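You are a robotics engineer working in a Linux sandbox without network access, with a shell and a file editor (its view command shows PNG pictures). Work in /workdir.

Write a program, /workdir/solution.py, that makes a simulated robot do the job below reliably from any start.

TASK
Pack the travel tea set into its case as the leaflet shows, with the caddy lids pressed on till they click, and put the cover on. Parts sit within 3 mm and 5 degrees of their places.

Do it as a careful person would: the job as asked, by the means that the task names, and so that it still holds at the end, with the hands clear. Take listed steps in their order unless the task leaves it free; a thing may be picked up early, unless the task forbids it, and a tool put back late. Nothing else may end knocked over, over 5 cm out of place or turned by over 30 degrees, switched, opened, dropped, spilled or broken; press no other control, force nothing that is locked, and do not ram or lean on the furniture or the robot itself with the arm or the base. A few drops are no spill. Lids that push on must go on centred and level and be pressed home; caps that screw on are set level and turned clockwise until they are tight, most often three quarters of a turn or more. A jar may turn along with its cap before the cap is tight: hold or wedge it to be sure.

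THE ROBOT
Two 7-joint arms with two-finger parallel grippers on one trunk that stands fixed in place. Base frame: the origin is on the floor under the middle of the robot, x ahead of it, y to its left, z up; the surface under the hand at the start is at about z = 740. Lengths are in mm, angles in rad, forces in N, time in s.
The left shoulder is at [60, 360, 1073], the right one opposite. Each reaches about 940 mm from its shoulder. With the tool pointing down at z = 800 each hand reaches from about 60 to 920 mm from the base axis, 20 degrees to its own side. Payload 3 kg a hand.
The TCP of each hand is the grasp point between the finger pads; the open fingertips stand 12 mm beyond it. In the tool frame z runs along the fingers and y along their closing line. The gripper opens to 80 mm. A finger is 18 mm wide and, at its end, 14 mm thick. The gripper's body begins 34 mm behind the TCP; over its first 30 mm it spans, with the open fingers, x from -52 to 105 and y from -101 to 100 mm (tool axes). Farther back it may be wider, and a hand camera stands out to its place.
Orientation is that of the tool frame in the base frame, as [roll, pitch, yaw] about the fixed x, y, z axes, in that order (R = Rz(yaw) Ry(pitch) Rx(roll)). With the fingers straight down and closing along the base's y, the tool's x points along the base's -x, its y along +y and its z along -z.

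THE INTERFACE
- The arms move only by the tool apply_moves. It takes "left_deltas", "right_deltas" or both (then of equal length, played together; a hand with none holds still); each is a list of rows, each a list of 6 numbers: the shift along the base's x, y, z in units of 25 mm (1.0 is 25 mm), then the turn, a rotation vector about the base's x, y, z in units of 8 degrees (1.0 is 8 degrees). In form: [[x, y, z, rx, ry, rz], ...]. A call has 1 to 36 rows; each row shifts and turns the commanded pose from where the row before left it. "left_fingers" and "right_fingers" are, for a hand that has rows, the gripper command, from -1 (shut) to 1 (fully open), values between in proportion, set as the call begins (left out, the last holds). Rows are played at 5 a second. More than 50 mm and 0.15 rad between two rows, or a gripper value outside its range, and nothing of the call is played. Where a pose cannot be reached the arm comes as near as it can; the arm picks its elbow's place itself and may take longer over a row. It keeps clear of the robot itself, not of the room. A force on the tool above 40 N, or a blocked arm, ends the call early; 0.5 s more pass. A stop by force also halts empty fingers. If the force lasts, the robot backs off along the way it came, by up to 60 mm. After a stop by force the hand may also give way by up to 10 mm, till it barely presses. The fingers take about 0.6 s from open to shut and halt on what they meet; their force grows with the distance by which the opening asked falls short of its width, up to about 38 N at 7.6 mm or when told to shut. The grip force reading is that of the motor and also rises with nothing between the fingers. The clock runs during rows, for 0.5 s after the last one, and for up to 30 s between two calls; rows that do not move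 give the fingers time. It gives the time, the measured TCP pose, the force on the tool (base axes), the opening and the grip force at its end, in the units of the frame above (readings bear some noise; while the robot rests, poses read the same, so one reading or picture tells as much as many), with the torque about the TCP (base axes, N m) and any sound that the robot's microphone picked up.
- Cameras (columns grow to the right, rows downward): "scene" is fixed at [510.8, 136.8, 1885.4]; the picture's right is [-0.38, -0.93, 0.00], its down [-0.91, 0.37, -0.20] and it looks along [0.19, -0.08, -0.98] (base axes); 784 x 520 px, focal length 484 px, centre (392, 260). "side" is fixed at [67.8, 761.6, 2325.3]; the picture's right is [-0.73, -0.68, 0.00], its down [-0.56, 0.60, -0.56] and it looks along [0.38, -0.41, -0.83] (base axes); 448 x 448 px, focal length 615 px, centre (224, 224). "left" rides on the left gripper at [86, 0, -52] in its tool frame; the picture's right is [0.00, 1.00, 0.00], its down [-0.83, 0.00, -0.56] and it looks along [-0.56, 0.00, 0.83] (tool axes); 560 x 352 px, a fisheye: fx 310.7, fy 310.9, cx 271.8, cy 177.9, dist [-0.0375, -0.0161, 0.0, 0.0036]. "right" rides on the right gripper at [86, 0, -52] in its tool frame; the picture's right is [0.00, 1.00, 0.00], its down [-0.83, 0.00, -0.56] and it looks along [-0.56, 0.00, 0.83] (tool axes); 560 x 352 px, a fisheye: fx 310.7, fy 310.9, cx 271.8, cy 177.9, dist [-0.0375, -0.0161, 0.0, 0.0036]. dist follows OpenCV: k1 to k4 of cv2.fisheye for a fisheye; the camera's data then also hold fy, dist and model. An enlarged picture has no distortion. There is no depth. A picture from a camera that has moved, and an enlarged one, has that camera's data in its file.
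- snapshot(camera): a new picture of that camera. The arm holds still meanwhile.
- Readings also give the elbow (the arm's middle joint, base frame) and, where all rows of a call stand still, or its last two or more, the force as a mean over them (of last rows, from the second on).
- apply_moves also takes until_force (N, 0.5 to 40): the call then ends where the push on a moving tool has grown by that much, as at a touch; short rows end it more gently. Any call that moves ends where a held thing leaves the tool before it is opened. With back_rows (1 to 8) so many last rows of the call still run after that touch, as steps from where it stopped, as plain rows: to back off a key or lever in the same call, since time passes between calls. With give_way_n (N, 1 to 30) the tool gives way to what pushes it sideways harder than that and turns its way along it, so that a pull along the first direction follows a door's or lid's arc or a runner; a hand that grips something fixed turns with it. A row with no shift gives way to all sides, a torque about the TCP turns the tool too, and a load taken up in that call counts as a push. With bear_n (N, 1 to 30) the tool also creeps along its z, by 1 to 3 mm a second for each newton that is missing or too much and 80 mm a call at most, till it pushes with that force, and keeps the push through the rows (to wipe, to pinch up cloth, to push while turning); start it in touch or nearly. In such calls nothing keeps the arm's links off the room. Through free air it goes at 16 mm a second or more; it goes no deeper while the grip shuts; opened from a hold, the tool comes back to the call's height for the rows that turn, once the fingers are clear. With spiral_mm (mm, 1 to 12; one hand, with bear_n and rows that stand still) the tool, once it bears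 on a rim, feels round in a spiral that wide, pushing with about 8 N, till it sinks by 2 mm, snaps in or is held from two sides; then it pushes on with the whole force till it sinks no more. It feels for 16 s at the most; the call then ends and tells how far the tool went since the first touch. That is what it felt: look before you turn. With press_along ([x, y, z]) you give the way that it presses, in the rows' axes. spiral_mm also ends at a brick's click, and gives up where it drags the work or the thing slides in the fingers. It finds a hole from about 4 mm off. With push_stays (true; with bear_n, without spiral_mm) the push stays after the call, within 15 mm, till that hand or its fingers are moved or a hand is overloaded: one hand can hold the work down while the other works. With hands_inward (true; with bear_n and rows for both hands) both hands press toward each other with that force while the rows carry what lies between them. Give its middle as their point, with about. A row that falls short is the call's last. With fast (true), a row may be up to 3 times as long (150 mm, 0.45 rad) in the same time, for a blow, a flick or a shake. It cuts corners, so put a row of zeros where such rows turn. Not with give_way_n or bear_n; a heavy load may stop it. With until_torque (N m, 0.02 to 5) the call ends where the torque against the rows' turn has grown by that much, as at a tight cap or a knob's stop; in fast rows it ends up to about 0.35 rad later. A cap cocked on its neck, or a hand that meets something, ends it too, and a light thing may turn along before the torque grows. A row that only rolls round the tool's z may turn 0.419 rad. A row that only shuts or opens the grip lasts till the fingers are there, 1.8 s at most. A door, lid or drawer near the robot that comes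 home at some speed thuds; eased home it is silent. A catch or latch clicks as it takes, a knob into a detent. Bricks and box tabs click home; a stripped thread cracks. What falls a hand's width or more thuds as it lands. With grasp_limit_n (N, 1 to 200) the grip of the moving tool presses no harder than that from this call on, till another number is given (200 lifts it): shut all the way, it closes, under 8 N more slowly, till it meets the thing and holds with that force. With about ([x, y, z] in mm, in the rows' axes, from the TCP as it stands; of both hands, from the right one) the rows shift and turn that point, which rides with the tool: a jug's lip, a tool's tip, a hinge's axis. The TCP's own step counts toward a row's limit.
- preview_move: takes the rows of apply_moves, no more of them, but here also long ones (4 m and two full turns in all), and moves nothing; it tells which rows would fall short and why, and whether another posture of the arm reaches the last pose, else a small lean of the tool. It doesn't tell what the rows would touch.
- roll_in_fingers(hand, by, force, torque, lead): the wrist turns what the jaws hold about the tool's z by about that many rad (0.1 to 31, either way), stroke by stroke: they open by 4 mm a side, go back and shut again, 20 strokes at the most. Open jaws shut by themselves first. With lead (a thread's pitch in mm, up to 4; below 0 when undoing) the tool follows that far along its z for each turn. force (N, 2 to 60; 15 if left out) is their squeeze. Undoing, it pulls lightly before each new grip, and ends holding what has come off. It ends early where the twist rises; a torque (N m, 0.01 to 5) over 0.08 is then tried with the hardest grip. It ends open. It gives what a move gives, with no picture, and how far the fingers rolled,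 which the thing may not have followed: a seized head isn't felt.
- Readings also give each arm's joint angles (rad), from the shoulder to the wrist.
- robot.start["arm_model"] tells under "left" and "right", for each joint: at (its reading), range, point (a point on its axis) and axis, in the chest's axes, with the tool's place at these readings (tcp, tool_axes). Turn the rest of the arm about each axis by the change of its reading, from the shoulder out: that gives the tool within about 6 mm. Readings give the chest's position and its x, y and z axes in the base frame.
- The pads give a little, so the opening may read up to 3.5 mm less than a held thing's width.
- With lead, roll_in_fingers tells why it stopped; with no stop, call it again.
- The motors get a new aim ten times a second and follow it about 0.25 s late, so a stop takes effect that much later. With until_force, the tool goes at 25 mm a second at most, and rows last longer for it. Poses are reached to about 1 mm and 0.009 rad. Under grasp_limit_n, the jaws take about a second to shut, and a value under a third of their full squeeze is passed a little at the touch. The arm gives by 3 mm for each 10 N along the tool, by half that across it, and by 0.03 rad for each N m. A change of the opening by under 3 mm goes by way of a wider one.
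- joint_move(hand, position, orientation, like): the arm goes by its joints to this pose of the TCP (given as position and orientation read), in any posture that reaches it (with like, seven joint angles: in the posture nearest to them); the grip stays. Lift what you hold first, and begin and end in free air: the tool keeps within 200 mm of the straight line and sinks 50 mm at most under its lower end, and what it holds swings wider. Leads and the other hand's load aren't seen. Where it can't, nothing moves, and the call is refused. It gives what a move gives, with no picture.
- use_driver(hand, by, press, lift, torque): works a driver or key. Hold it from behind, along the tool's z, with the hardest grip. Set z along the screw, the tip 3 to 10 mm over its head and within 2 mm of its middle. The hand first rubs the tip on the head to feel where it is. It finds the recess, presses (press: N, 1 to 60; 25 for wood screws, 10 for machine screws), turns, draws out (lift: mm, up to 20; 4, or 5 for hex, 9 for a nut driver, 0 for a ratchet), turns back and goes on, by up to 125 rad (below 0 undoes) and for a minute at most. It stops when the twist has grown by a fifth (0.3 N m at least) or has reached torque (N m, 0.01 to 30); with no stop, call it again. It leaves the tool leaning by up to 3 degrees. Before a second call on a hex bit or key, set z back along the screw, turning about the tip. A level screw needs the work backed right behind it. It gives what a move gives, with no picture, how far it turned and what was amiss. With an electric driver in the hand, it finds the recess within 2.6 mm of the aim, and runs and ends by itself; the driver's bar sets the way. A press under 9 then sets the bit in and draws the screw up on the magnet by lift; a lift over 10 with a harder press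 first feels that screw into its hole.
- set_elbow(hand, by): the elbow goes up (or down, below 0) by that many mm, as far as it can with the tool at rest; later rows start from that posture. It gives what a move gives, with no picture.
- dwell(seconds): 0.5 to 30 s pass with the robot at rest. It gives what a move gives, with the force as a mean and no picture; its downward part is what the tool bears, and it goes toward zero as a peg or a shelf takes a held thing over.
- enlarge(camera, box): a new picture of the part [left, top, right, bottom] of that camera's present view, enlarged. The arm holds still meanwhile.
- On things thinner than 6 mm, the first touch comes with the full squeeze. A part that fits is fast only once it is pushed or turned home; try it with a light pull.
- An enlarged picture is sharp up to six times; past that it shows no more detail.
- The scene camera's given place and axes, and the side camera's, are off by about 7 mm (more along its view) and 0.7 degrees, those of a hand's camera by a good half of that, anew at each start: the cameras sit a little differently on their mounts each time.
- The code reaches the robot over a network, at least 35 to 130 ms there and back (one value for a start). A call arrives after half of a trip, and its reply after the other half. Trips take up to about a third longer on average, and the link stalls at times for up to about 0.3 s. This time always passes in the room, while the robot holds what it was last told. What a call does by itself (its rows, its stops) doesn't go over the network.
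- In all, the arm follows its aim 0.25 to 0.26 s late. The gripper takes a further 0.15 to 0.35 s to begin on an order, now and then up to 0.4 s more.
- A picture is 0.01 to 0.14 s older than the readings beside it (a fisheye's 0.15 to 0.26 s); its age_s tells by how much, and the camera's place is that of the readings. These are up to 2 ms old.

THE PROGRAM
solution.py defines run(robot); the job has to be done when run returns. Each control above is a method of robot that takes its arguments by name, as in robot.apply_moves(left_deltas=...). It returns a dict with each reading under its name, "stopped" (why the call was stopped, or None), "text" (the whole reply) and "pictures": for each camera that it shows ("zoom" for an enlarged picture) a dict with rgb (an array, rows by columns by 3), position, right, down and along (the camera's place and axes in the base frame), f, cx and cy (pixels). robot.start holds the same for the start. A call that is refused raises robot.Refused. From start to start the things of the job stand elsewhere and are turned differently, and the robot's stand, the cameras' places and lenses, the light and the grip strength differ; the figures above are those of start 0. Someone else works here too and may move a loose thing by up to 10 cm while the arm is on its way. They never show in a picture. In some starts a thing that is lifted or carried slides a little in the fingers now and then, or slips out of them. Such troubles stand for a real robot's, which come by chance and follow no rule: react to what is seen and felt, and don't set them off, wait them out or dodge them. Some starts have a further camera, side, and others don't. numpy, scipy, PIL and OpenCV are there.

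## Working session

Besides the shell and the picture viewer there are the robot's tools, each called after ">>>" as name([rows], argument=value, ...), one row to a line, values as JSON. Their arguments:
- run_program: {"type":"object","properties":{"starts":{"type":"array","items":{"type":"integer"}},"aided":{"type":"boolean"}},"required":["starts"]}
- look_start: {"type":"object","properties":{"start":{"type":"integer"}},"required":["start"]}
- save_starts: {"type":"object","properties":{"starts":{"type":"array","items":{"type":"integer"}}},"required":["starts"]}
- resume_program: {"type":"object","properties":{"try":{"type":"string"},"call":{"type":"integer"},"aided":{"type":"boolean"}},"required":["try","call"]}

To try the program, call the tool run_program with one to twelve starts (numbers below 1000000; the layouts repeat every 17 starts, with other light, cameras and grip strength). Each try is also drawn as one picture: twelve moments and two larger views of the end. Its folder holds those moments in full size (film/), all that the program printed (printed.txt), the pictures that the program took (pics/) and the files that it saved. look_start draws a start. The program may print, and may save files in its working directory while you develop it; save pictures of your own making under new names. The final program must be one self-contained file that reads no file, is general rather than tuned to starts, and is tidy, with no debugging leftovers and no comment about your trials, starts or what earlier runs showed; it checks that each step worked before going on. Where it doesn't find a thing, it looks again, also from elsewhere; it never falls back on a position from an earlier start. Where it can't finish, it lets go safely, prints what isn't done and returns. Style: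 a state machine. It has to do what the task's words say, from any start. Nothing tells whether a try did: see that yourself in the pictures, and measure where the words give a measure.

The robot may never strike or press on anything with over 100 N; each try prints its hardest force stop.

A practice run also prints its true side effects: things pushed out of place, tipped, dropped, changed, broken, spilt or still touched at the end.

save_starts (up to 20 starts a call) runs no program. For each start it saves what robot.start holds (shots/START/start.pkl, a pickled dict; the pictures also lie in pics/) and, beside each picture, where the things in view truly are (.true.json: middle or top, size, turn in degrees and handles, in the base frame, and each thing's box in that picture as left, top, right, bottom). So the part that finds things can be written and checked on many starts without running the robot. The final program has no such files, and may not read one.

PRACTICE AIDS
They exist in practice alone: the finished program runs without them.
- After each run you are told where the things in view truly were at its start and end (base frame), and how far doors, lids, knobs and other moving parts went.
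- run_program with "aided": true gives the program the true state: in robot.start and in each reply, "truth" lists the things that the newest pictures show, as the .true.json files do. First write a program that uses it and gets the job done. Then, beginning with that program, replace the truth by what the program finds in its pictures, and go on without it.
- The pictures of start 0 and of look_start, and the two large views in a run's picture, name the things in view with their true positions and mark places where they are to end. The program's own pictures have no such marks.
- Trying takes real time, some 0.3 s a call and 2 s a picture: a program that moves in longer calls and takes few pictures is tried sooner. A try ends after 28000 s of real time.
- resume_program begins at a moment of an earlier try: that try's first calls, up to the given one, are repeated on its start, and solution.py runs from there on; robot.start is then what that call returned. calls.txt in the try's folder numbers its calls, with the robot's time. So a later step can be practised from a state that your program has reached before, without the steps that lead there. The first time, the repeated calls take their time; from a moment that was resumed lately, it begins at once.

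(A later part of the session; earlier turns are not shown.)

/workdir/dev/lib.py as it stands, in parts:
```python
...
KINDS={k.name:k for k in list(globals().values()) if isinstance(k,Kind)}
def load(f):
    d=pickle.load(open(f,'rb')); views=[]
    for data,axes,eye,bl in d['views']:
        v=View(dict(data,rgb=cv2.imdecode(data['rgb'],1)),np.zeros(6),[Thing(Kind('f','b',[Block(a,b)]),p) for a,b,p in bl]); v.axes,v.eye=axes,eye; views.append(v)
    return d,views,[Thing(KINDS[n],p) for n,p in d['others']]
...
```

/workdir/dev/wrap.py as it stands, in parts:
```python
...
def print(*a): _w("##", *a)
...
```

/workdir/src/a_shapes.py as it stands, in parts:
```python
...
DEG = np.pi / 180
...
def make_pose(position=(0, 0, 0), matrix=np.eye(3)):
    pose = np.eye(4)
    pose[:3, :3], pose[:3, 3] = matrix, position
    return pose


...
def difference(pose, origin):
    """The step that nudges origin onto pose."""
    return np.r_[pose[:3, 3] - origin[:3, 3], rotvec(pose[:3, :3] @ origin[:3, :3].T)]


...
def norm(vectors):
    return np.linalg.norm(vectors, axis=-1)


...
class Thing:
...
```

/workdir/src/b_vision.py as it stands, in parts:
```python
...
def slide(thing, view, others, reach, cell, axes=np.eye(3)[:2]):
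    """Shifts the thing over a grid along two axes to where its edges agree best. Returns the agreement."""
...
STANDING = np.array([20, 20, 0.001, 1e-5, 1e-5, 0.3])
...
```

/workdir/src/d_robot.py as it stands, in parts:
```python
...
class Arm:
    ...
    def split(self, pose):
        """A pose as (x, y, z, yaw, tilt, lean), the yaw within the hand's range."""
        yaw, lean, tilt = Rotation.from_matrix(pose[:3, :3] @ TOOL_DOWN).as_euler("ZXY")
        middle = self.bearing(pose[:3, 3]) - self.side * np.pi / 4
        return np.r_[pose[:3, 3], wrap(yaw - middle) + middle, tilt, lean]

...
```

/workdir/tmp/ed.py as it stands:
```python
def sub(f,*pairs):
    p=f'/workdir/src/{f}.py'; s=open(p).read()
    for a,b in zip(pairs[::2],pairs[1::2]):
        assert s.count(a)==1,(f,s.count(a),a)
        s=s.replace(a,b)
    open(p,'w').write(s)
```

```bash
cd /workdir && cp -r src src_028 && cat tmp/ed.py && grep -n "STANDING\|FREE\|slack" src/c_search.py src/e_plan.py src/f_job.py | cut -c1-170; cat src/c_search.py
```

```text
def sub(f,*pairs):
    p=f'/workdir/src/{f}.py'; s=open(p).read()
    for a,b in zip(pairs[::2],pairs[1::2]):
        assert s.count(a)==1,(f,s.count(a),a)
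        s=s.replace(a,b)
    open(p,'w').write(s)
src/c_search.py:220:        fit(trial, views, known, FREE, (5, 4, 3, 2, 1.2, 0.7, 0.5))
src/c_search.py:227:        thing = fit_from(turned, kind, views, known, FREE)
src/c_search.py:228:    return thing if fit_well(thing, views, known, FREE) > 0.42 else None
src/c_search.py:239:            fit(trials[-1], [view], [], FREE, (10, 7, 5, 3, 2, 1.2, 0.7, 0.5))
src/f_job.py:178:        if fit(free, views, others, FREE, (3.0, 2.0, 1.2, 0.7, 0.5)) < 0.42 and best.match < 0.42:
src/f_job.py:470:                top = fit_from([cup.pose, shifted(cup.pose, UP * NESTING)], CUP, views, self.others(*stack), FREE)
src/f_job.py:499:                slack = [30, 30, 1e-6 if height_is_known else 5, 1e-6, 1e-6, 0.1]
src/f_job.py:500:                mount = calibrate(views, case, slack) if len(views) > 2 else None


# ---------------------------------------------------------------- searching the table

WORKSPACE = np.array([(560.0, -660.0), (1100.0, 560.0)])
HUES = {"green": (110, 185), "gold": (66, 105), "cork": (53, 72), "wood": (25, 56), "red": (-20, 28),
        "blue": (-155, -80)}     # direction, in degrees, of (log red/green, log green/blue) seen from grey


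def tint(colours):
    return np.log((colours[..., :2] + 4) / (colours[..., 1:] + 4))


def has_colour(tints, colour):
    strength = norm(tints)
    if colour == "steel":
        return strength < 0.12
    low, high = HUES[colour]
    hue = np.arctan2(tints[..., 1], tints[..., 0]) / DEG
    return ((hue - low) % 360 < high - low) & (strength > {"green": 0.08, "blue": 0.12}.get(colour, 0.2))


def workspace_grid(z, cell):
    x, y = (np.arange(low, high, cell) for low, high in WORKSPACE.T)
    return np.stack([*np.meshgrid(x, y, indexing="ij"), np.full((len(x), len(y)), z)], -1)


def peaks(score, floor, apart, most):
    """The highest local maxima of an image, as (row, column)."""
    tops = (score >= cv2.dilate(score, np.ones((apart, apart), np.uint8))) & (score > floor)
    return np.argwhere(tops)[np.argsort(-score[tops])[:most]]


class Search:
    """Finds things on the table in one view."""

    def __init__(self, view, table):
        self.view, self.table = view, table
        colours, inside = self.flat(table, 8.0)
        tints = tint(colours[inside])
        self.grey = np.median(np.vstack([tints[norm(tints) < 0.25], (0, 0)]), 0)

    def flat(self, z, cell):
        """The view laid out on the level plane at z (rows along x), and where it shows that plane."""
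        pixels = self.view.project(workspace_grid(z, cell))
        colours = sample(self.view.smooth, pixels)
        return colours, self.view.covers(pixels) & (colours.sum(-1) > 3)

    def coloured(self, colour):
        """Which pixels of the view have the colour."""
        return np.array([has_colour(tint(row) - self.grey, colour) for row in self.view.smooth])

    def mask(self, colour, z, cell):
        colours, inside = self.flat(z, cell)
        return has_colour(tint(colours) - self.grey, colour) & inside

    def colour_share(self, thing, others):
        """The share of the thing's visible skin that has its colour."""
        points = thing.skin()
        points = points[::max(1, len(points) // 300)]
        points = points[self.view.visible(points, thing, others)]
        tints = tint(sample(self.view.smooth, self.view.project(points))) - self.grey
        return has_colour(tints, thing.kind.colour).mean() if len(points) > 5 else 0.0

    def ring_guesses(self, kind):
        """Places where the circles of a round thing show."""
        score = 0.0
        for radius, height in kind.rims:
            offsets = np.stack(np.mgrid[-32:33, -32:33][::-1], -1).astype(float)
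            ring = np.exp(-(norm(offsets) - radius) ** 2)
            kernel = doubled(unit(offsets)) * (ring / ring.sum())[..., None]
            edges = edge_field(self.flat(self.table + height, 1.0)[0], 0.8)
            score = score + sum(cv2.filter2D(edges[..., k], -1, kernel[..., k]) for k in (0, 1)) / len(kind.rims)
        return [upright(*(WORKSPACE[0] + peak), self.table) for peak in peaks(score, 0.12, 9, 24)]

    def shape_guesses(self, kind, cell, height, depth):
        """Places and turns at which an oblong thing, from depth below the height to as far above, fills its colour."""
        mask = self.mask(kind.colour, self.table + height, cell).astype(np.float32)
        if not mask.any():
            return []
        sight = workspace_grid(self.table + height, cell)[mask > 0].mean(0) - self.view.eye
        parallax = np.outer([-depth, 0, depth], sight / sight[2] - UP)[:, None, None]
        half = int((kind.radius + depth) / cell) + 9
        offsets = np.stack([*np.mgrid[-half:half + 1, -half:half + 1] * cell, np.zeros((2 * half + 1,) * 2)], -1)
        low, high = kind.skin.min(0), kind.skin.max(0)
        best, best_yaw = np.zeros_like(mask), np.zeros_like(mask)
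        for yaw in np.arange(0, kind.period, 5 * DEG):
            local = (offsets + parallax) @ rot(UP * yaw)
            outside = Block(low - UP, high).distance(local + UP * high[2] / 2).min(0)
            top = (outside < 0) & (depth_in_pockets(local[1]) < 0 if kind is CASE else True)
            around = ~top & (outside < 8 * cell)
            kernel = top / top.sum() - 0.7 * around / around.sum()
            score = cv2.filter2D(mask, -1, kernel, borderType=cv2.BORDER_CONSTANT)
            best_yaw[score > best], best = yaw, np.maximum(score, best)
        return [upright(*(WORKSPACE[0] + peak * cell), self.table, best_yaw[tuple(peak)])
                for peak in peaks(best, 0.3, 15, 3)]

    def guesses(self, kind):
        if kind.rims:
            return self.ring_guesses(kind)
        return self.shape_guesses(kind, *{CASE: (3.0, CASE_TOP, 0), COVER: (3.0, 40, 40), SCOOP: (1.5, 12, 0)}[kind])

    def has_its_colour(self, thing, others):
        return self.colour_share(thing, others) > {"red": 0.12, "blue": 0.12, "wood": 0.45}.get(thing.kind.colour, 0.68)

    def settle(self, thing, others):
        """Fits a guess. Returns the evidence for it: the edges found, less a price for those missed."""
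        if thing.kind in (TEAPOT, PITCHER):
            orient(thing, self.view, others, 3)
        elif thing.kind.period:
            swivel(thing, self.view, others, np.arange(-4, 4.1, 2) * DEG, thing.kind.radius / 4, 2.0)
        else:
            slide(thing, self.view, others, 3, 1.0)
        fit_well(thing, [self.view], others)
        return thing.edges_seen * (thing.match - 0.4) * self.has_its_colour(thing, others)

    def find(self, wanted, known):
        """The things, of the wanted kinds and beside the known ones, that the view shows."""
        sites = []
        for kind in dict.fromkeys(wanted):
            guesses = (Thing(kind, pose) for pose in self.guesses(kind))
            likely = (thing for thing in guesses if not overlaps(thing, known)
                      and (kind.radius > 50 and not kind.rims or self.has_its_colour(thing, known)))
            for thing in islice(likely, wanted.count(kind) + 4):
                evidence = self.settle(thing, known)
                if evidence > 4 and not overlaps(thing, known):
                    sites.append((evidence, thing))
        groups = []
        for evidence, thing in sorted(sites, key=lambda site: -site[0]):
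            group = next((group for first, group in groups if overlaps(thing, [first])), None)
            if group is None:
                groups.append((thing, group := {}))
            group.setdefault(thing.kind, (evidence, thing))
        table = np.reshape([group.get(kind, (0,))[0] for _, group in groups for kind in wanted],
                           (len(groups), len(wanted)))
        return [groups[i][1][wanted[j]][1] for i, j in zip(*linear_sum_assignment(-table)) if table[i, j] > 0]


def overlaps(thing, others):
    """Whether the thing would stand where one of the others does."""
    for other in others:
        if norm(thing.middle[:2] - other.middle[:2]) < thing.kind.radius + other.kind.radius:
            for a, b in ((thing, other), (other, thing)):
                hull = cv2.convexHull(carry(a.pose, a.kind.body.skin)[:, :2].astype(np.float32))
                if cv2.pointPolygonTest(hull, tuple(b.middle[:2]), True) > -8:
                    return True
    return False


# ---------------------------------------------------------------- things that have fallen

def postures(kind):
    """Rotations that sample the ways in which a thing may lie, but for a round one's turn about its axis."""
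    if kind.period:
        angles = [(yaw, pitch, roll) for yaw in range(0, 180, 9) for pitch in (0, -15, 15)
                  for roll in (0, -30, 30, -90, 90, 180)]
    else:
        angles = [(yaw, lean, 0) for lean in range(0, 181, 15)
                  for yaw in np.linspace(0, 360, max(1, round(22 * np.sin(lean * DEG))), endpoint=False)]
    return Rotation.from_euler("ZYX", angles, degrees=True).as_matrix()


def strange_sites(kind, search, first_image, known):
    """Points over the table at which edges of the kind's colour show that were not there at first."""
    view = search.view
    scale = view.pixels_per_mm(known[0].position)
    strange = norm(edge_field(view.image, 1.0))
    strange *= search.coloured(kind.colour)
    change = cv2.absdiff(*(cv2.GaussianBlur(image, (0, 0), 0.7) for image in (view.image, first_image)))
    strange *= cv2.GaussianBlur(np.array([norm(row) for row in change], np.float32), (0, 0), 2 * scale) > 12
    for thing in known:
        if thing.kind is CASE:
            rims = np.vstack([rectangle(-141, 141, -96, 96, z, 2.0)[0] for z in (0, CASE_RIM)])
            strange[view.painted(view.project(carry(thing.pose, rims)), 4 * scale)] = 0
        elif kind.colour in (thing.kind.colour, "steel"):
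            strange[view.painted(view.project(carry(thing.pose, thing.kind.fine_skin)), 2.5 * scale)] = 0
    score = cv2.GaussianBlur(strange, (0, 0), 0.55 * kind.radius * scale)
    sites = view.on_plane(peaks(score, 0.008, int(60 * scale), 9)[:, ::-1].astype(float), search.table + 40)
    return [site for site in sites if (WORKSPACE[0] < site[:2]).all() and (site[:2] < WORKSPACE[1]).all()][:3]


def rough_poses(kind, site, views, known, table):
    """For each posture, the place near the first view's ray through the site that agrees best with the edges of the
    kind's colour that known things do not account for. The best poses come first."""
    ray = (site - views[0].eye) / (site - views[0].eye)[2]
    steps = np.mgrid[-24:25:4, -24:25:4, 8:97:4].reshape(3, -1).T + UP * (table - site[2])
    places, sights, found = site + steps @ np.array([(1, 0, 0), (0, 1, 0), ray]), [], []
    for view in views:
        scale = view.pixels_per_mm(site)
        counted = view.painted(np.argwhere(Search(view, table).coloured(kind.colour))[:, ::-1], 1.5 * scale)
        for thing in known:
            if thing.kind.colour == kind.colour and norm(thing.middle - site) < 200:
                counted &= ~view.painted(view.outline(thing, known)[1], 2.6 * scale)
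        image = cv2.GaussianBlur(edge_field(view.image, 0.6 * scale) * counted[..., None], (0, 0), 1.6 * scale)
        growth = norm(site - view.eye) / norm(places - view.eye)
        sights.append((view, image, view.project(places)[:, None], growth[:, None, None]))
    for axes in postures(kind):
        thing, score = Thing(kind, make_pose(site - axes[:, 2] * kind.height / 2, axes)), 0.0
        for view, image, middles, growth in sights:
            _, pixels, normals = (column[::3] for column in view.outline(thing, []))
            edges = sample(image, middles + growth * (pixels - view.project(site)))
            score = score + np.einsum("ijk,jk", edges, doubled(normals)) / np.sqrt(len(pixels) + 1)
        score[places[:, 2] - site[2] + thing.skin()[:, 2].min() < table - 6] = 0
        found.append((score.max(), shifted(thing.pose, places[score.argmax()] - site)))
    return [pose for _, pose in sorted(found, key=lambda pair: -pair[0])]


def rests(thing, others, table):
    """Whether the thing touches the table or another thing, without sinking in."""
    skin = thing.skin()
    return abs(min(skin[:, 2].min() - table, *(other.distance(skin).min() for other in others))) < 3.5


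def find_fallen(kind, site, views, known, table, places):
    """A thing of the kind that lies in any way near the site, or stands in one of the places; else None."""
    poses = rough_poses(kind.body, site, views, known, table)
    flip = make_pose(UP * kind.height, np.diag([1.0, -1.0, -1.0]))
    trials = [Thing(kind.body, pose) for pose in poses[:10] + [pose @ flip for pose in poses[:2]] + places]
    for trial in trials:
        fit(trial, views, known, FREE, (5, 4, 3, 2, 1.2, 0.7, 0.5))
    trials = [trial for trial in trials if rests(trial, known, table)]
    if not trials:
        return None
    thing = Thing(kind, likeliest(trials).pose)
    if kind.period == 2 * np.pi:
        turned = [thing.pose @ upright(0, 0, 0, turn) for turn in np.arange(0, 360, 10) * DEG]
        thing = fit_from(turned, kind, views, known, FREE)
    return thing if fit_well(thing, views, known, FREE) > 0.42 else None


def find_cover(search):
    """The cover, also where it rests aslant on other things; else None."""
    view, trials = search.view, []
    for guess in search.guesses(COVER)[:2]:
        ray = (view.eye - guess[:3, 3]) / (view.eye - guess[:3, 3])[2]
        for height, *tilt in [(0, 0, 0), (35, 0, 0), (30, 0.2, 0), (30, -0.2, 0), (30, 0, 0.15), (30, 0, -0.15)]:
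            trials.append(Thing(COVER, shifted(guess, ray * height) @ make_pose(matrix=rot((*tilt, 0)))))
            swivel(trials[-1], view, [], np.array([-4, 0, 4]) * DEG, 24, 4.0)
            fit(trials[-1], [view], [], FREE, (10, 7, 5, 3, 2, 1.2, 0.7, 0.5))
    return max((trial for trial in trials if trial.match > 0.45), key=lambda trial: trial.match, default=None)
```

```bash
cd /workdir/tmp && cat > e1.py <<'EOF'
from ed import sub
sub('b_vision',
'''def fit(thing, views, others, slack=STANDING, reaches=(2.0, 1.2, 0.7, 0.5)):
    """Refines the thing's pose on the edges of the views and sets its match.

    slack is how far it may shift along and turn about the base axes for the price of one misfit edge.
    """
''','''def fit(thing, views, others, slack=STANDING, reaches=(2.0, 1.2, 0.7, 0.5), axes=np.eye(3)):
    """Refines the thing's pose on the edges of the views and sets its match.

    slack is how far it may shift along and turn about the axes (columns) for the price of one misfit edge.
    """
''',
'''        stiffness = np.diag(1 / np.asarray(slack, float) ** 2)
''','''        stiffness = np.kron(np.eye(2), axes) / slack ** 2 @ np.kron(np.eye(2), axes.T)
''')
EOF
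python e1.py; cd ..; cat > dev/t15.py <<'EOF'
exec(open('/workdir/dev/lib.py').read())
import re
def carries(pat):
  for run in sorted(glob.glob('/workdir/runs/'+pat)):
    log=open(run+'/log.txt').read().split('\n')
    for i,l in enumerate(log):
        if l.startswith('CARRY'):
            fs=[m for m in log[i+1:i+8] if re.match(r'  f\d+_carry',m)]
            if not fs: continue
            tag=fs[0].split()[0]
            if tag.endswith('cover') or not os.path.exists(f'{run}/{tag}.pkl'): continue
            d,views,others=load(f'{run}/{tag}.pkl')
            bl=d['views'][0][3]; arm=[m for m in log[i+1:i+4] if m.startswith('  c')][0].split()[2]
            n0=0 if arm=='l' else len(bl)-7
            p0,p1=bl[n0][2],bl[n0+3][2]; tool=make_pose((p0[:3,3]+p1[:3,3])/2+6*p0[:3,2],p0[:3,:3])
            nxt=[m for m in log[i+1:i+40] if m.startswith('##')][:1]
            yield run,tag,d,views[0],others,tool,nxt
if __name__=='__main__':
  FIRM=np.array([.12,.12,.03,1e-5,1e-5,1e-5]); SLID=np.array([20,.12,20,1e-4,.3,1e-4]); res=[]
  for run,tag,d,v,others,tool,nxt in carries('028_*'):
    k=KINDS[d['kind']]; firm=Thing(k,d['pose']); fit(firm,[v],others,FIRM,(1.2,.7,.5)); tr=[]
    for reach in (0,4,16):
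        s=Thing(k,d['pose'])
        if reach: slide(s,v,others,reach,max(.5,reach/12),tool[:3,[0,2]].T)
        fit(s,[v],others,SLID,(2,1.2,.7,.5),tool[:3,:3]); tr.append(s)
    s=max(tr,key=lambda t:t.match); df=difference(firm.pose,d['pose']); ds=difference(s.pose,d['pose']); do=difference(d['after'],d['pose'])
    res.append((k.name,firm.match,s.match,norm(df[:3])))
    if s.match>firm.match+.08 or firm.match<.55:
        print(run[-3:],tag[:4],k.name,f'firm {firm.match:.2f}',df[:3]@tool[:3,:3],f'slid {s.match:.2f}',ds[:3]@tool[:3,:3],f'{ds[3:]@tool[:3,1]/DEG:.1f} dz{ds[2]:.1f} old',do[:3]@tool[:3,:3],nxt[0][:55] if nxt else '',flush=True)
  for n in dict.fromkeys(r[0] for r in res): print(n,np.percentile([r[1:] for r in res if r[0]==n],[10,50,90],axis=0).T.ravel())
EOF
time python dev/t15.py
```

```text
101 f008 cup firm 0.57 [-0.32 -0.38 -0.02] slid 0.67 [-1.47 -0.35  1.58] 1.3 dz-1.6 old [-0.92 -0.95  0.  ] ## lower cup 1 [-0.6  0.8  0. ] 0.0 82.5 m0.71 
101 f018 cup firm 0.55 [ 0.   -0.22  0.01] slid 0.74 [-1.35 -0.22  1.86] 1.0 dz-1.5 old [-1.61 -0.34  1.97] ## lower cup 3 [-1.   0.1  0. ] 0.0 67.5 m0.71 
101 f023 cup firm 0.65 [ 0.13 -0.14 -0.01] slid 0.82 [-0.42  0.08  1.94] 1.5 dz-1.9 old [ 0.31 -0.25 -0.04] ## upper cup 1 [1.3 2.6 0. ] 0.0 67.4 m0.73 CORRECT
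101 f035 cup firm 0.55 [ 0.29 -0.06  0.02] slid 0.70 [-0.07 -0.1   1.1 ] 0.8 dz-1.1 old [ 0.48 -0.12 -0.  ] ## upper cup 2 [-1.4 -0.5  0. ] 0.0 67.5 m0.70 
101 f042 cup firm 0.62 [-0.13  0.01  0.  ] slid 0.70 [ 0.95  0.   -1.2 ] -0.0 dz1.1 old [-0.37 -0.05  0.05] ## upper cup 3 [-0.9  0.7  0. ] 0.0 52.7 m0.69 
101 f089 infuser firm 0.46 [-0.19 -0.19  0.08] slid 0.79 [-3.66  0.36  2.64] 0.3 dz-0.8 old [-2.47  0.47  1.2 ] ## infuser [-0.1  1.1  0. ] 0.0 120.0 m0.90 
102 f030 cup firm 0.57 [ 0.1  -0.15  0.01] slid 0.68 [ 0.09 -0.25  0.82] 1.2 dz-0.8 old [ 0.16 -0.43  0.  ] ## upper cup 2 [1.3 1.  0. ] 0.0 67.4 m0.73 
102 f037 cup firm 0.51 [ 0.12 -0.25 -0.01] slid 0.66 [ 0.74 -0.26  0.39] 1.1 dz-0.6 old [ 0.4  -1.13 -0.09] ## upper cup 3 [0.8 0.7 0. ] 0.0 52.6 m0.85 
102 f065 pitcher firm 0.69 [ 0.4  -0.23  0.  ] slid 0.79 [ 0.5  -0.19  0.32] 0.1 dz-0.4 old [ 1.13 -0.52 -0.27] ## pitcher [-0.3  0.4  0. ] 0.0 2.3 m0.89 
109 f018 cup firm 0.55 [-0.43 -0.09 -0.09] slid 0.70 [-1.83 -0.05  1.6 ] 0.4 dz-1.8 old [-1.69 -0.24  1.51] ## lower cup 3 [-0.9 -0.   0. ] 0.0 52.7 m0.72 
109 f029 cup firm 0.54 [0.14 0.05 0.01] slid 0.69 [-2.76 -0.16  3.15] -0.4 dz-3.1 old [ 1.4   1.1  -0.01] ## upper cup 2 [0.9 0.3 0. ] 0.0 67.4 m0.80 
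109 f051 caddy lid firm 0.15 [0.08 0.07 0.02] slid 0.89 [-0.28  0.12  3.34] -0.2 dz-3.3 old [ 4.96 -0.86  0.69] ## spiral
109 f056 caddy lid firm 0.52 [ 0.07 -0.03  0.02] slid 0.66 [ 0.62 -0.03  0.31] 1.3 dz-0.2 old [ 1.9  -0.15 -0.38] ## lid of the blue caddy [-0.8  1.2  0. ] 0.0 -127.5 m0
109 f062 caddy lid firm 0.58 [-0.5   0.36  0.02] slid 0.92 [-1.02  0.54 -0.22] -0.5 dz0.4 old [-1.27  0.67  0.19] ## lid of the red caddy [0.1 0.4 0. ] 0.0 112.5 m0.79 
112 f008 cup firm 0.63 [-0.    0.19 -0.01] slid 0.71 [-0.81  0.09  1.22] 0.5 dz-1.2 old [0.02 0.3  0.  ] ## lower cup 1 [0.4 0.3 0. ] 0.0 90.0 m0.72 
112 f018 cup firm 0.67 [ 0.26  0.08 -0.03] slid 0.91 [-0.33  0.05  1.25] 0.1 dz-1.1 old [ 0.88  0.2  -0.21] ## lower cup 3 [-0.3  1.1  0. ] 0.0 82.4 m0.87 
112 f023 cup firm 0.41 [ 0.06 -0.18  0.  ] slid 0.48 [-1.27 -0.12  0.54] -1.1 dz-0.5 old [ 0.8  -2.68 -0.71] ## upper cup 1 [0.3 1.4 0. ] 0.0 67.5 m0.76 
112 f029 cup firm 0.33 [ 0.04 -0.15  0.  ] slid 0.73 [0.59 0.37 1.83] 0.3 dz-1.9 old [0.35 1.46 2.08] ## upper cup 2 [0.5 0.9 0. ] 0.0 60.0 m0.76 
112 f046 red caddy firm 0.41 [0.27 0.13 0.  ] slid 0.95 [0.69 0.15 0.87] 0.3 dz-1.0 old [ 1.7   0.47 -0.25] ## red caddy [-0.4  1.2  0. ] 0.0 90.0 m0.88 
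112 f068 teapot firm 0.56 [ 0.05 -0.15  0.03] slid 0.77 [-1.04 -0.18  0.66] -1.9 dz-0.1 old [-1.07 -0.03  0.81] ## teapot [-0.4  0.8  0. ] 0.0 0.4 m0.87 
112 f082 infuser firm 0.33 [ 0.06  0.   -0.01] slid 0.63 [1.58 0.06 4.95] 1.8 dz-5.2 old [ 3.38 -0.18  1.18] ## infuser [-2.1  1.8  0. ] 0.0 120.0 m0.90 CORRECT
112 f100 teapot lid firm 0.70 [ 0.17 -0.07 -0.04] slid 0.84 [-2.19  0.08  2.32] -1.8 dz-1.4 old [ 0.69 -0.33 -0.25] ## teapot lid [-2.   1.1  0. ] 0.0 60.1 m0.84 
113 f018 cup firm 0.52 [-0.05 -0.04 -0.01] slid 0.75 [-1.   -0.26  1.98] 1.1 dz-1.8 old [-1.82 -0.44  2.48] ## lower cup 3 [-0.7 -0.7  0. ] 0.0 0.0 m0.65 
113 f023 cup firm 0.65 [0.24 0.18 0.01] slid 0.75 [ 1.34  0.37 -0.61] 0.4 dz0.6 old [ 0.63  0.5  -0.  ] ## upper cup 1 [ 0.5 -0.4  0. ] 0.0 59.9 m0.69 
113 f029 cup firm 0.52 [ 0.42 -0.49  0.02] slid 0.63 [ 0.89 -0.41  0.86] 1.2 dz-0.9 old [ 0.69 -0.85  0.  ] ## upper cup 2 [0.7 0.7 0. ] 0.0 60.1 m0.68 
113 f036 cup firm 0.60 [ 0.2  -0.02 -0.02] slid 0.75 [-0.01  0.06  1.35] 1.2 dz-1.3 old [0.45 0.8  0.8 ] ## upper cup 3 [ 0.5 -0.2  0. ] 0.0 52.4 m0.73 
113 f082 infuser firm 0.48 [-0.44  0.07  0.14] slid 0.80 [-2.27  0.31  1.39] 0.7 dz-0.3 old [-2.43  0.5   1.18] ## infuser [-0.6  1.4  0. ] 0.0 127.6 m0.88 
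114 f003 scoop firm 0.61 [-0.33  0.84 -0.02] slid 0.71 [-0.31  0.82 -0.68] -0.4 dz0.7 old [-0.41  0.97  0.  ] ## scoop [ 0.4 -0.3 -0. ] 0.0 -179.7 m0.63 
114 f018 cup firm 0.58 [-0.37  0.11  0.01] slid 0.88 [-1.65 -0.14  0.2 ] 0.9 dz0.0 old [-2.57 -0.5   0.36] ## lower cup 3 [-1.  -0.5  0. ] 0.0 -7.4 m0.79 
114 f023 cup firm 0.63 [0.13 0.18 0.01] slid 0.81 [-0.33  0.35 -0.45] -1.8 dz0.5 old [ 0.26  0.28 -0.  ] ## upper cup 1 [0.9 2.  0. ] 0.0 67.3 m0.79 
114 f041 red caddy firm 0.52 [-0.21  0.52 -0.03] slid 0.74 [ 0.59  0.63 -0.84] 0.2 dz0.8 old [-0.84  0.77  0.  ] ## red caddy [ 0.2  0.2 -0. ] 0.0 97.4 m0.78 
114 f047 blue caddy firm 0.69 [-0.06  0.15 -0.03] slid 0.79 [ 1.18  0.17 -0.54] 0.5 dz0.5 old [-0.13  0.19  0.  ] ## blue caddy [-0.2 -0.4 -0. ] 0.0 104.9 m0.83 
114 f052 caddy lid firm 0.60 [-0.29  0.27 -0.03] slid 0.78 [ 0.82  0.49 -1.37] -0.2 dz1.4 old [ 1.01  0.69 -1.4 ] ## lid of the blue caddy [-1.3  0.2 -0. ] 0.0 112.5 m0.
114 f064 pitcher firm 0.48 [-0.04  0.43  0.02] slid 0.78 [0.24 0.6  0.26] 1.4 dz-0.3 old [-0.31  0.69  0.04] ## pitcher [ 0.5 -0.3 -0. ] 0.0 -5.7 m0.68 CORRECT
114 f070 pitcher firm 0.69 [ 0.    0.24 -0.01] slid 0.83 [0.44 0.15 0.45] 1.3 dz-0.5 old [-0.06  0.36  0.01] ## pitcher [ 0.1  0.6 -0. ] 0.0 -0.9 m0.74 
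114 f075 teapot firm 0.32 [ 0.11 -0.06  0.08] slid 0.40 [ 1.77  0.27 -0.28] 0.9 dz1.3 old [0.62 1.27 0.47] 
114 f079 teapot firm 0.58 [-0.12  0.3   0.  ] slid 0.83 [ 0.49  0.28 -1.21] 0.2 dz1.1 old [-0.16  0.44  0.04] ## teapot [ 0.  -0.9 -0. ] 0.0 0.8 m0.42 
114 f085 strainer firm 0.60 [-0.27  0.18 -0.01] slid 0.81 [ 0.05  0.17 -0.97] -0.7 dz1.0 old [-0.58  0.33  0.08] ## strainer [-0.5  0.2  0. ] 0.0 120.1 m0.65 
114 f091 infuser firm 0.48 [-0.46  0.12  0.11] slid 0.81 [-0.39  0.26 -1.25] -0.1 dz1.3 old [-0.43  0.27 -1.24] ## infuser [-0.7  3.  -0. ] 0.0 127.4 m0.69 CORRECT
114 f103 teapot lid firm 0.52 [-0.08  0.23  0.02] slid 0.71 [ 3.16  0.28 -3.52] 1.2 dz2.2 old [ 0.69  1.11 -1.59] ## teapot lid [-3.5  2.8 -0. ] 0.0 97.5 m0.58 CORRECT
114 f124 cup firm 0.38 [ 0.06  0.15 -0.01] slid 0.71 [ 3.15  0.31 -4.18] 0.9 dz3.7 old [ 2.25 -0.25 -3.21] ## upper cup 1 [ 0.9 -0.3 -0. ] 0.0 67.4 m0.40 
115 f018 cup firm 0.67 [-0.11 -0.11 -0.01] slid 0.77 [-1.08 -0.18  1.39] 0.6 dz-1.4 old [-1.37 -0.48  1.6 ] ## lower cup 3 [-0.2  0.9  0. ] 0.0 -0.1 m0.65 
115 f041 red caddy firm 0.73 [-0.11  0.07 -0.05] slid 0.87 [ 0.92 -0.06 -0.82] 0.2 dz0.8 old [-0.45  0.12  0.  ] ## red caddy [0.5 0.6 0. ] 0.0 90.0 m0.84 
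115 f079 infuser firm 0.38 [ 0.36 -0.03  0.23] slid 0.81 [ 0.51 -0.67  0.53] -0.6 dz-0.2 old [ 1.01 -0.8   0.62] ## infuser [-0.9  0.3 -0. ] 0.0 45.0 m0.81 
116 f013 cup firm 0.52 [-0.28  0.64 -0.06] slid 0.67 [0.79 0.82 0.07] 1.4 dz0.0 old [0.71 1.77 0.25] ## lower cup 2 [0.4 1.5 0. ] 0.0 67.4 m0.81 
116 f018 cup firm 0.63 [-0.14  0.19 -0.01] slid 0.79 [-1.83  0.19  1.92] 0.3 dz-1.9 old [-1.73  0.56  1.81] ## lower cup 3 [-0.5  1.   0. ] 0.0 7.5 m0.73 
116 f046 blue caddy firm 0.70 [-0.38  0.23 -0.05] slid 0.84 [-0.08  0.16 -0.56] 0.4 dz0.6 old [-1.43  0.34  0.01] ## blue caddy [ 1.2  0.2 -0. ] 0.0 105.1 m0.84 
116 f051 caddy lid firm 0.71 [0.11 0.45 0.01] slid 0.86 [-0.91  0.51  0.83] -0.5 dz-0.8 old [0.31 0.95 0.  ] ## lid of the blue caddy [ 0.7  1.  -0. ] 0.0 97.5 m0.8
116 f070 teapot firm 0.48 [ 0.44 -0.03 -0.09] slid 0.76 [0.79 0.04 0.58] -0.3 dz-0.8 old [ 1.45  0.19 -0.53] ## teapot [-0.7  0.5  0. ] 0.0 1.1 m0.83 
116 f089 teapot lid firm 0.78 [-0.13  0.15  0.01] slid 0.95 [-0.37  0.16 -0.81] -1.7 dz0.9 old [-0.85  0.41 -0.68] ## teapot lid [0.3 1.4 0. ] 0.0 112.5 m0.79 
117 f035 cup firm 0.75 [ 0.   -0.21 -0.01] slid 0.87 [-0.41 -0.26  1.41] 1.2 dz-1.3 old [-0.41 -0.28  1.39] ## upper cup 3 [-0.5 -0.4  0. ] 0.0 60.0 m0.80 
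117 f041 blue caddy firm 0.47 [ 0.15 -0.06  0.  ] slid 0.90 [ 0.79 -0.13  0.96] 0.3 dz-1.0 old [ 1.5   0.03 -0.  ] ## blue caddy [-0.7  1.5 -0. ] 0.0 112.6 m0.87 
117 f051 caddy lid firm 0.68 [-0.29  0.32  0.  ] slid 0.92 [-0.73  0.45 -0.29] -1.0 dz0.4 old [-0.86  0.74  0.12] ## lid of the blue caddy [-0.9 -0.1  0. ] 0.0 105.1 m0.
117 f063 pitcher firm 0.73 [-0.32 -0.18  0.02] slid 0.92 [-0.14 -0.22 -0.56] 0.4 dz0.6 old [-0.77 -0.3   0.19] ## pitcher [ 1.  -0.1 -0. ] 0.0 4.0 m0.92 
117 f082 infuser firm 0.39 [-0.06  0.05  0.  ] slid 0.73 [-2.08 -0.3  -0.86] 2.6 dz1.7 old [-2.21 -1.26 -0.68] ## infuser [0.5 1.2 0. ] 0.0 119.8 m0.88 
117 f103 teapot lid firm 0.57 [ 0.16 -0.14 -0.04] slid 0.78 [-2.1  -0.16  2.72] -1.5 dz-1.5 old [ 1.67 -1.07 -0.81] ## teapot lid [-0.2  2.   0. ] 0.0 82.4 m0.85 
118 f018 cup firm 0.74 [0.04 0.22 0.01] slid 0.86 [-1.13  0.13  1.5 ] 0.8 dz-1.0 old [ 0.24  0.45 -0.09] ## lower cup 3 [0.1 0.  0. ] 0.0 67.6 m0.66 
118 f035 cup firm 0.72 [ 0.16 -0.14 -0.01] slid 0.86 [-0.42 -0.19  1.55] 1.1 dz-1.5 old [-0.36 -0.24  1.51] ## upper cup 3 [ 1.4 -0.4  0. ] 0.0 44.9 m0.84 
118 f063 pitcher firm 0.69 [-0.04 -0.39 -0.03] slid 0.77 [ 0.4  -0.47 -0.35] 0.4 dz0.2 old [ 0.61 -1.15 -0.15] ## pitcher [ 0.6 -0.  -0. ] 0.0 9.3 m0.89 CORRECT
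118 f076 teapot firm 0.60 [0.06 0.07 0.  ] slid 0.72 [-0.31  0.12  0.57] -0.3 dz-0.4 old [ 0.21  0.11 -0.08] ## teapot [1.  1.4 0. ] 0.0 1.4 m0.77 
118 f087 infuser firm 0.55 [ 0.28 -0.44 -0.06] slid 0.77 [ 0.16 -0.47  0.92] 0.3 dz-0.9 old [ 1.08 -0.66 -0.53] ## infuser [-0.  2.  0.] 0.0 119.9 m0.90 
119 f010 cup firm 0.74 [-0.15  0.36 -0.01] slid 0.83 [-1.68  0.22  2.11] 0.7 dz-2.1 old [-0.23  0.62  0.  ] ## lower cup 1 [0.7 0.1 0. ] 0.0 30.0 m0.76 
119 f020 cup firm 0.61 [-0.09 -0.06  0.02] slid 0.85 [-0.78 -0.1   1.19] 1.1 dz-1.0 old [-0.37 -0.36  0.09] ## lower cup 3 [-0.4  0.   0. ] 0.0 22.4 m0.79 
119 f037 cup firm 0.66 [-0.07  0.08  0.01] slid 0.81 [-0.49  0.06  0.96] 0.9 dz-0.8 old [-0.14  0.16  0.04] ## upper cup 3 [0.5 0.9 0. ] 0.0 52.5 m0.88 
119 f065 pitcher firm 0.69 [ 0.17 -0.04  0.02] slid 0.82 [ 0.5  -0.06  0.52] 0.7 dz-0.6 old [ 0.83 -0.26 -0.21] ## pitcher [-1.2  0.9 -0. ] 0.0 2.1 m0.89 
119 f073 teapot firm 0.57 [ 0.29  0.18 -0.05] slid 0.71 [0.1  0.39 0.79] -1.0 dz-0.8 old [ 1.11  0.31 -0.41] ## spiral
119 f084 infuser firm 0.17 [-0.08  0.01 -0.05] slid 0.79 [ 2.47 -0.02  0.33] -1.1 dz1.0 old [ 1.86 -0.04  1.16] ## infuser [0.1 0.5 0. ] 0.0 97.5 m0.76 
119 f090 teapot lid firm 0.32 [ 0.03  0.07 -0.01] slid 0.80 [-0.02  0.18  4.91] -2.2 dz-4.4 old [ 5.97 -1.07 -0.73] ## spiral
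119 f093 teapot lid firm 0.25 [-0.15 -0.09  0.05] slid 0.53 [-0.02 -0.09 -2.48] -1.2 dz2.2 old [-1.25 -0.32 -1.42] ## spiral
119 f099 teapot lid firm 0.29 [-0.02 -0.03  0.  ] slid 0.84 [0.77 0.01 5.1 ] -2.1 dz-4.9 old [-10.79  -1.84  10.25] ## teapot lid [-0.9  1.5  0. ] 0.0 7.5 m0.79 
120 f010 cup firm 0.64 [0.25 0.15 0.02] slid 0.76 [-0.48  0.14  1.58] 0.6 dz-1.6 old [0.73 0.39 0.  ] ## lower cup 1 [0.  0.8 0. ] 0.0 82.6 m0.74 
120 f020 cup firm 0.60 [-0.1   0.24 -0.  ] slid 0.79 [-1.18  0.45  1.13] 0.4 dz-1.1 old [-0.23  0.63 -0.  ] ## lower cup 3 [ 0.4 -0.1  0. ] 0.0 60.2 m0.68 
120 f025 cup firm 0.68 [ 0.1  -0.12  0.  ] slid 0.82 [-0.36 -0.13  0.85] 0.5 dz-0.9 old [ 0.15 -0.18 -0.  ] ## upper cup 1 [0.5 0.6 0. ] 0.0 59.9 m0.77 
120 f031 cup firm 0.71 [ 0.07 -0.16 -0.  ] slid 0.84 [ 0.25 -0.18  0.47] 1.0 dz-0.5 old [ 0.11 -0.26 -0.01] ## upper cup 2 [-0.2  0.5  0. ] 0.0 59.9 m0.75 
120 f053 blue caddy firm 0.30 [ 0.07  0.19 -0.04] slid 0.82 [0.6  0.35 1.55] -1.2 dz-1.6 old [0.61 0.4  1.56] 
120 f056 blue caddy firm 0.53 [ 0.09 -0.07  0.  ] slid 0.80 [ 0.83 -0.09  1.17] 1.8 dz-1.3 old [ 1.11 -0.03 -0.29] ## blue caddy [0.4 1.3 0. ] 0.0 90.2 m0.75 
120 f061 caddy lid firm 0.39 [ 0.03 -0.02 -0.  ] slid 0.73 [-0.32 -0.56 -1.42] 0.0 dz1.4 old [-0.35 -0.74 -1.45] ## lid of the blue caddy [ 0.2  1.6 -0. ] 0.0 97.3 m0.7
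120 f073 pitcher firm 0.71 [ 0.08 -0.37  0.06] slid 0.81 [-0.47 -0.3   0.62] -0.1 dz-0.6 old [ 0.21 -0.55  0.  ] ## pitcher [-0.1  0.5 -0. ] 0.0 2.7 m0.83 
120 f089 infuser firm 0.56 [-0.63 -0.36  0.17] slid 0.80 [-1.48 -0.42  0.64] 0.8 dz-0.1 old [-1.95 -0.7   0.73] ## infuser [-0.6 -0.3  0. ] 0.0 119.9 m0.83 
120 f095 teapot lid firm 0.79 [ 0.23 -0.16 -0.03] slid 0.89 [-0.31 -0.17  0.55] -1.5 dz-0.5 old [ 1.   -0.23 -0.25] ## teapot lid [-1.8  0.3  0. ] 0.0 105.1 m0.85 
scoop [0.61 0.68 0.78 0.67 0.7  0.78 0.1  0.23 0.47]
cup [0.54 0.69 0.81 0.68 0.76 0.85 0.12 0.23 0.48]
blue caddy [0.49 0.85 0.92 0.79 0.85 0.9  0.13 0.25 0.6 ]
red caddy [0.54 0.84 0.91 0.82 0.87 0.9  0.14 0.3  0.52]
caddy lid [0.54 0.86 0.91 0.75 0.89 0.94 0.09 0.37 0.61]
pitcher [0.69 0.72 0.86 0.77 0.82 0.87 0.2  0.39 0.56]
teapot [0.55 0.66 0.81 0.66 0.72 0.82 0.1  0.32 0.49]
strainer [0.72 0.81 0.85 0.77 0.82 0.87 0.13 0.33 0.57]
infuser [0.34 0.52 0.82 0.74 0.8  0.83 0.08 0.45 0.71]
teapot lid [0.31 0.77 0.85 0.66 0.8  0.9  0.06 0.18 0.29]
real	0m50.185s
user	0m49.654s
sys	0m0.748s
```

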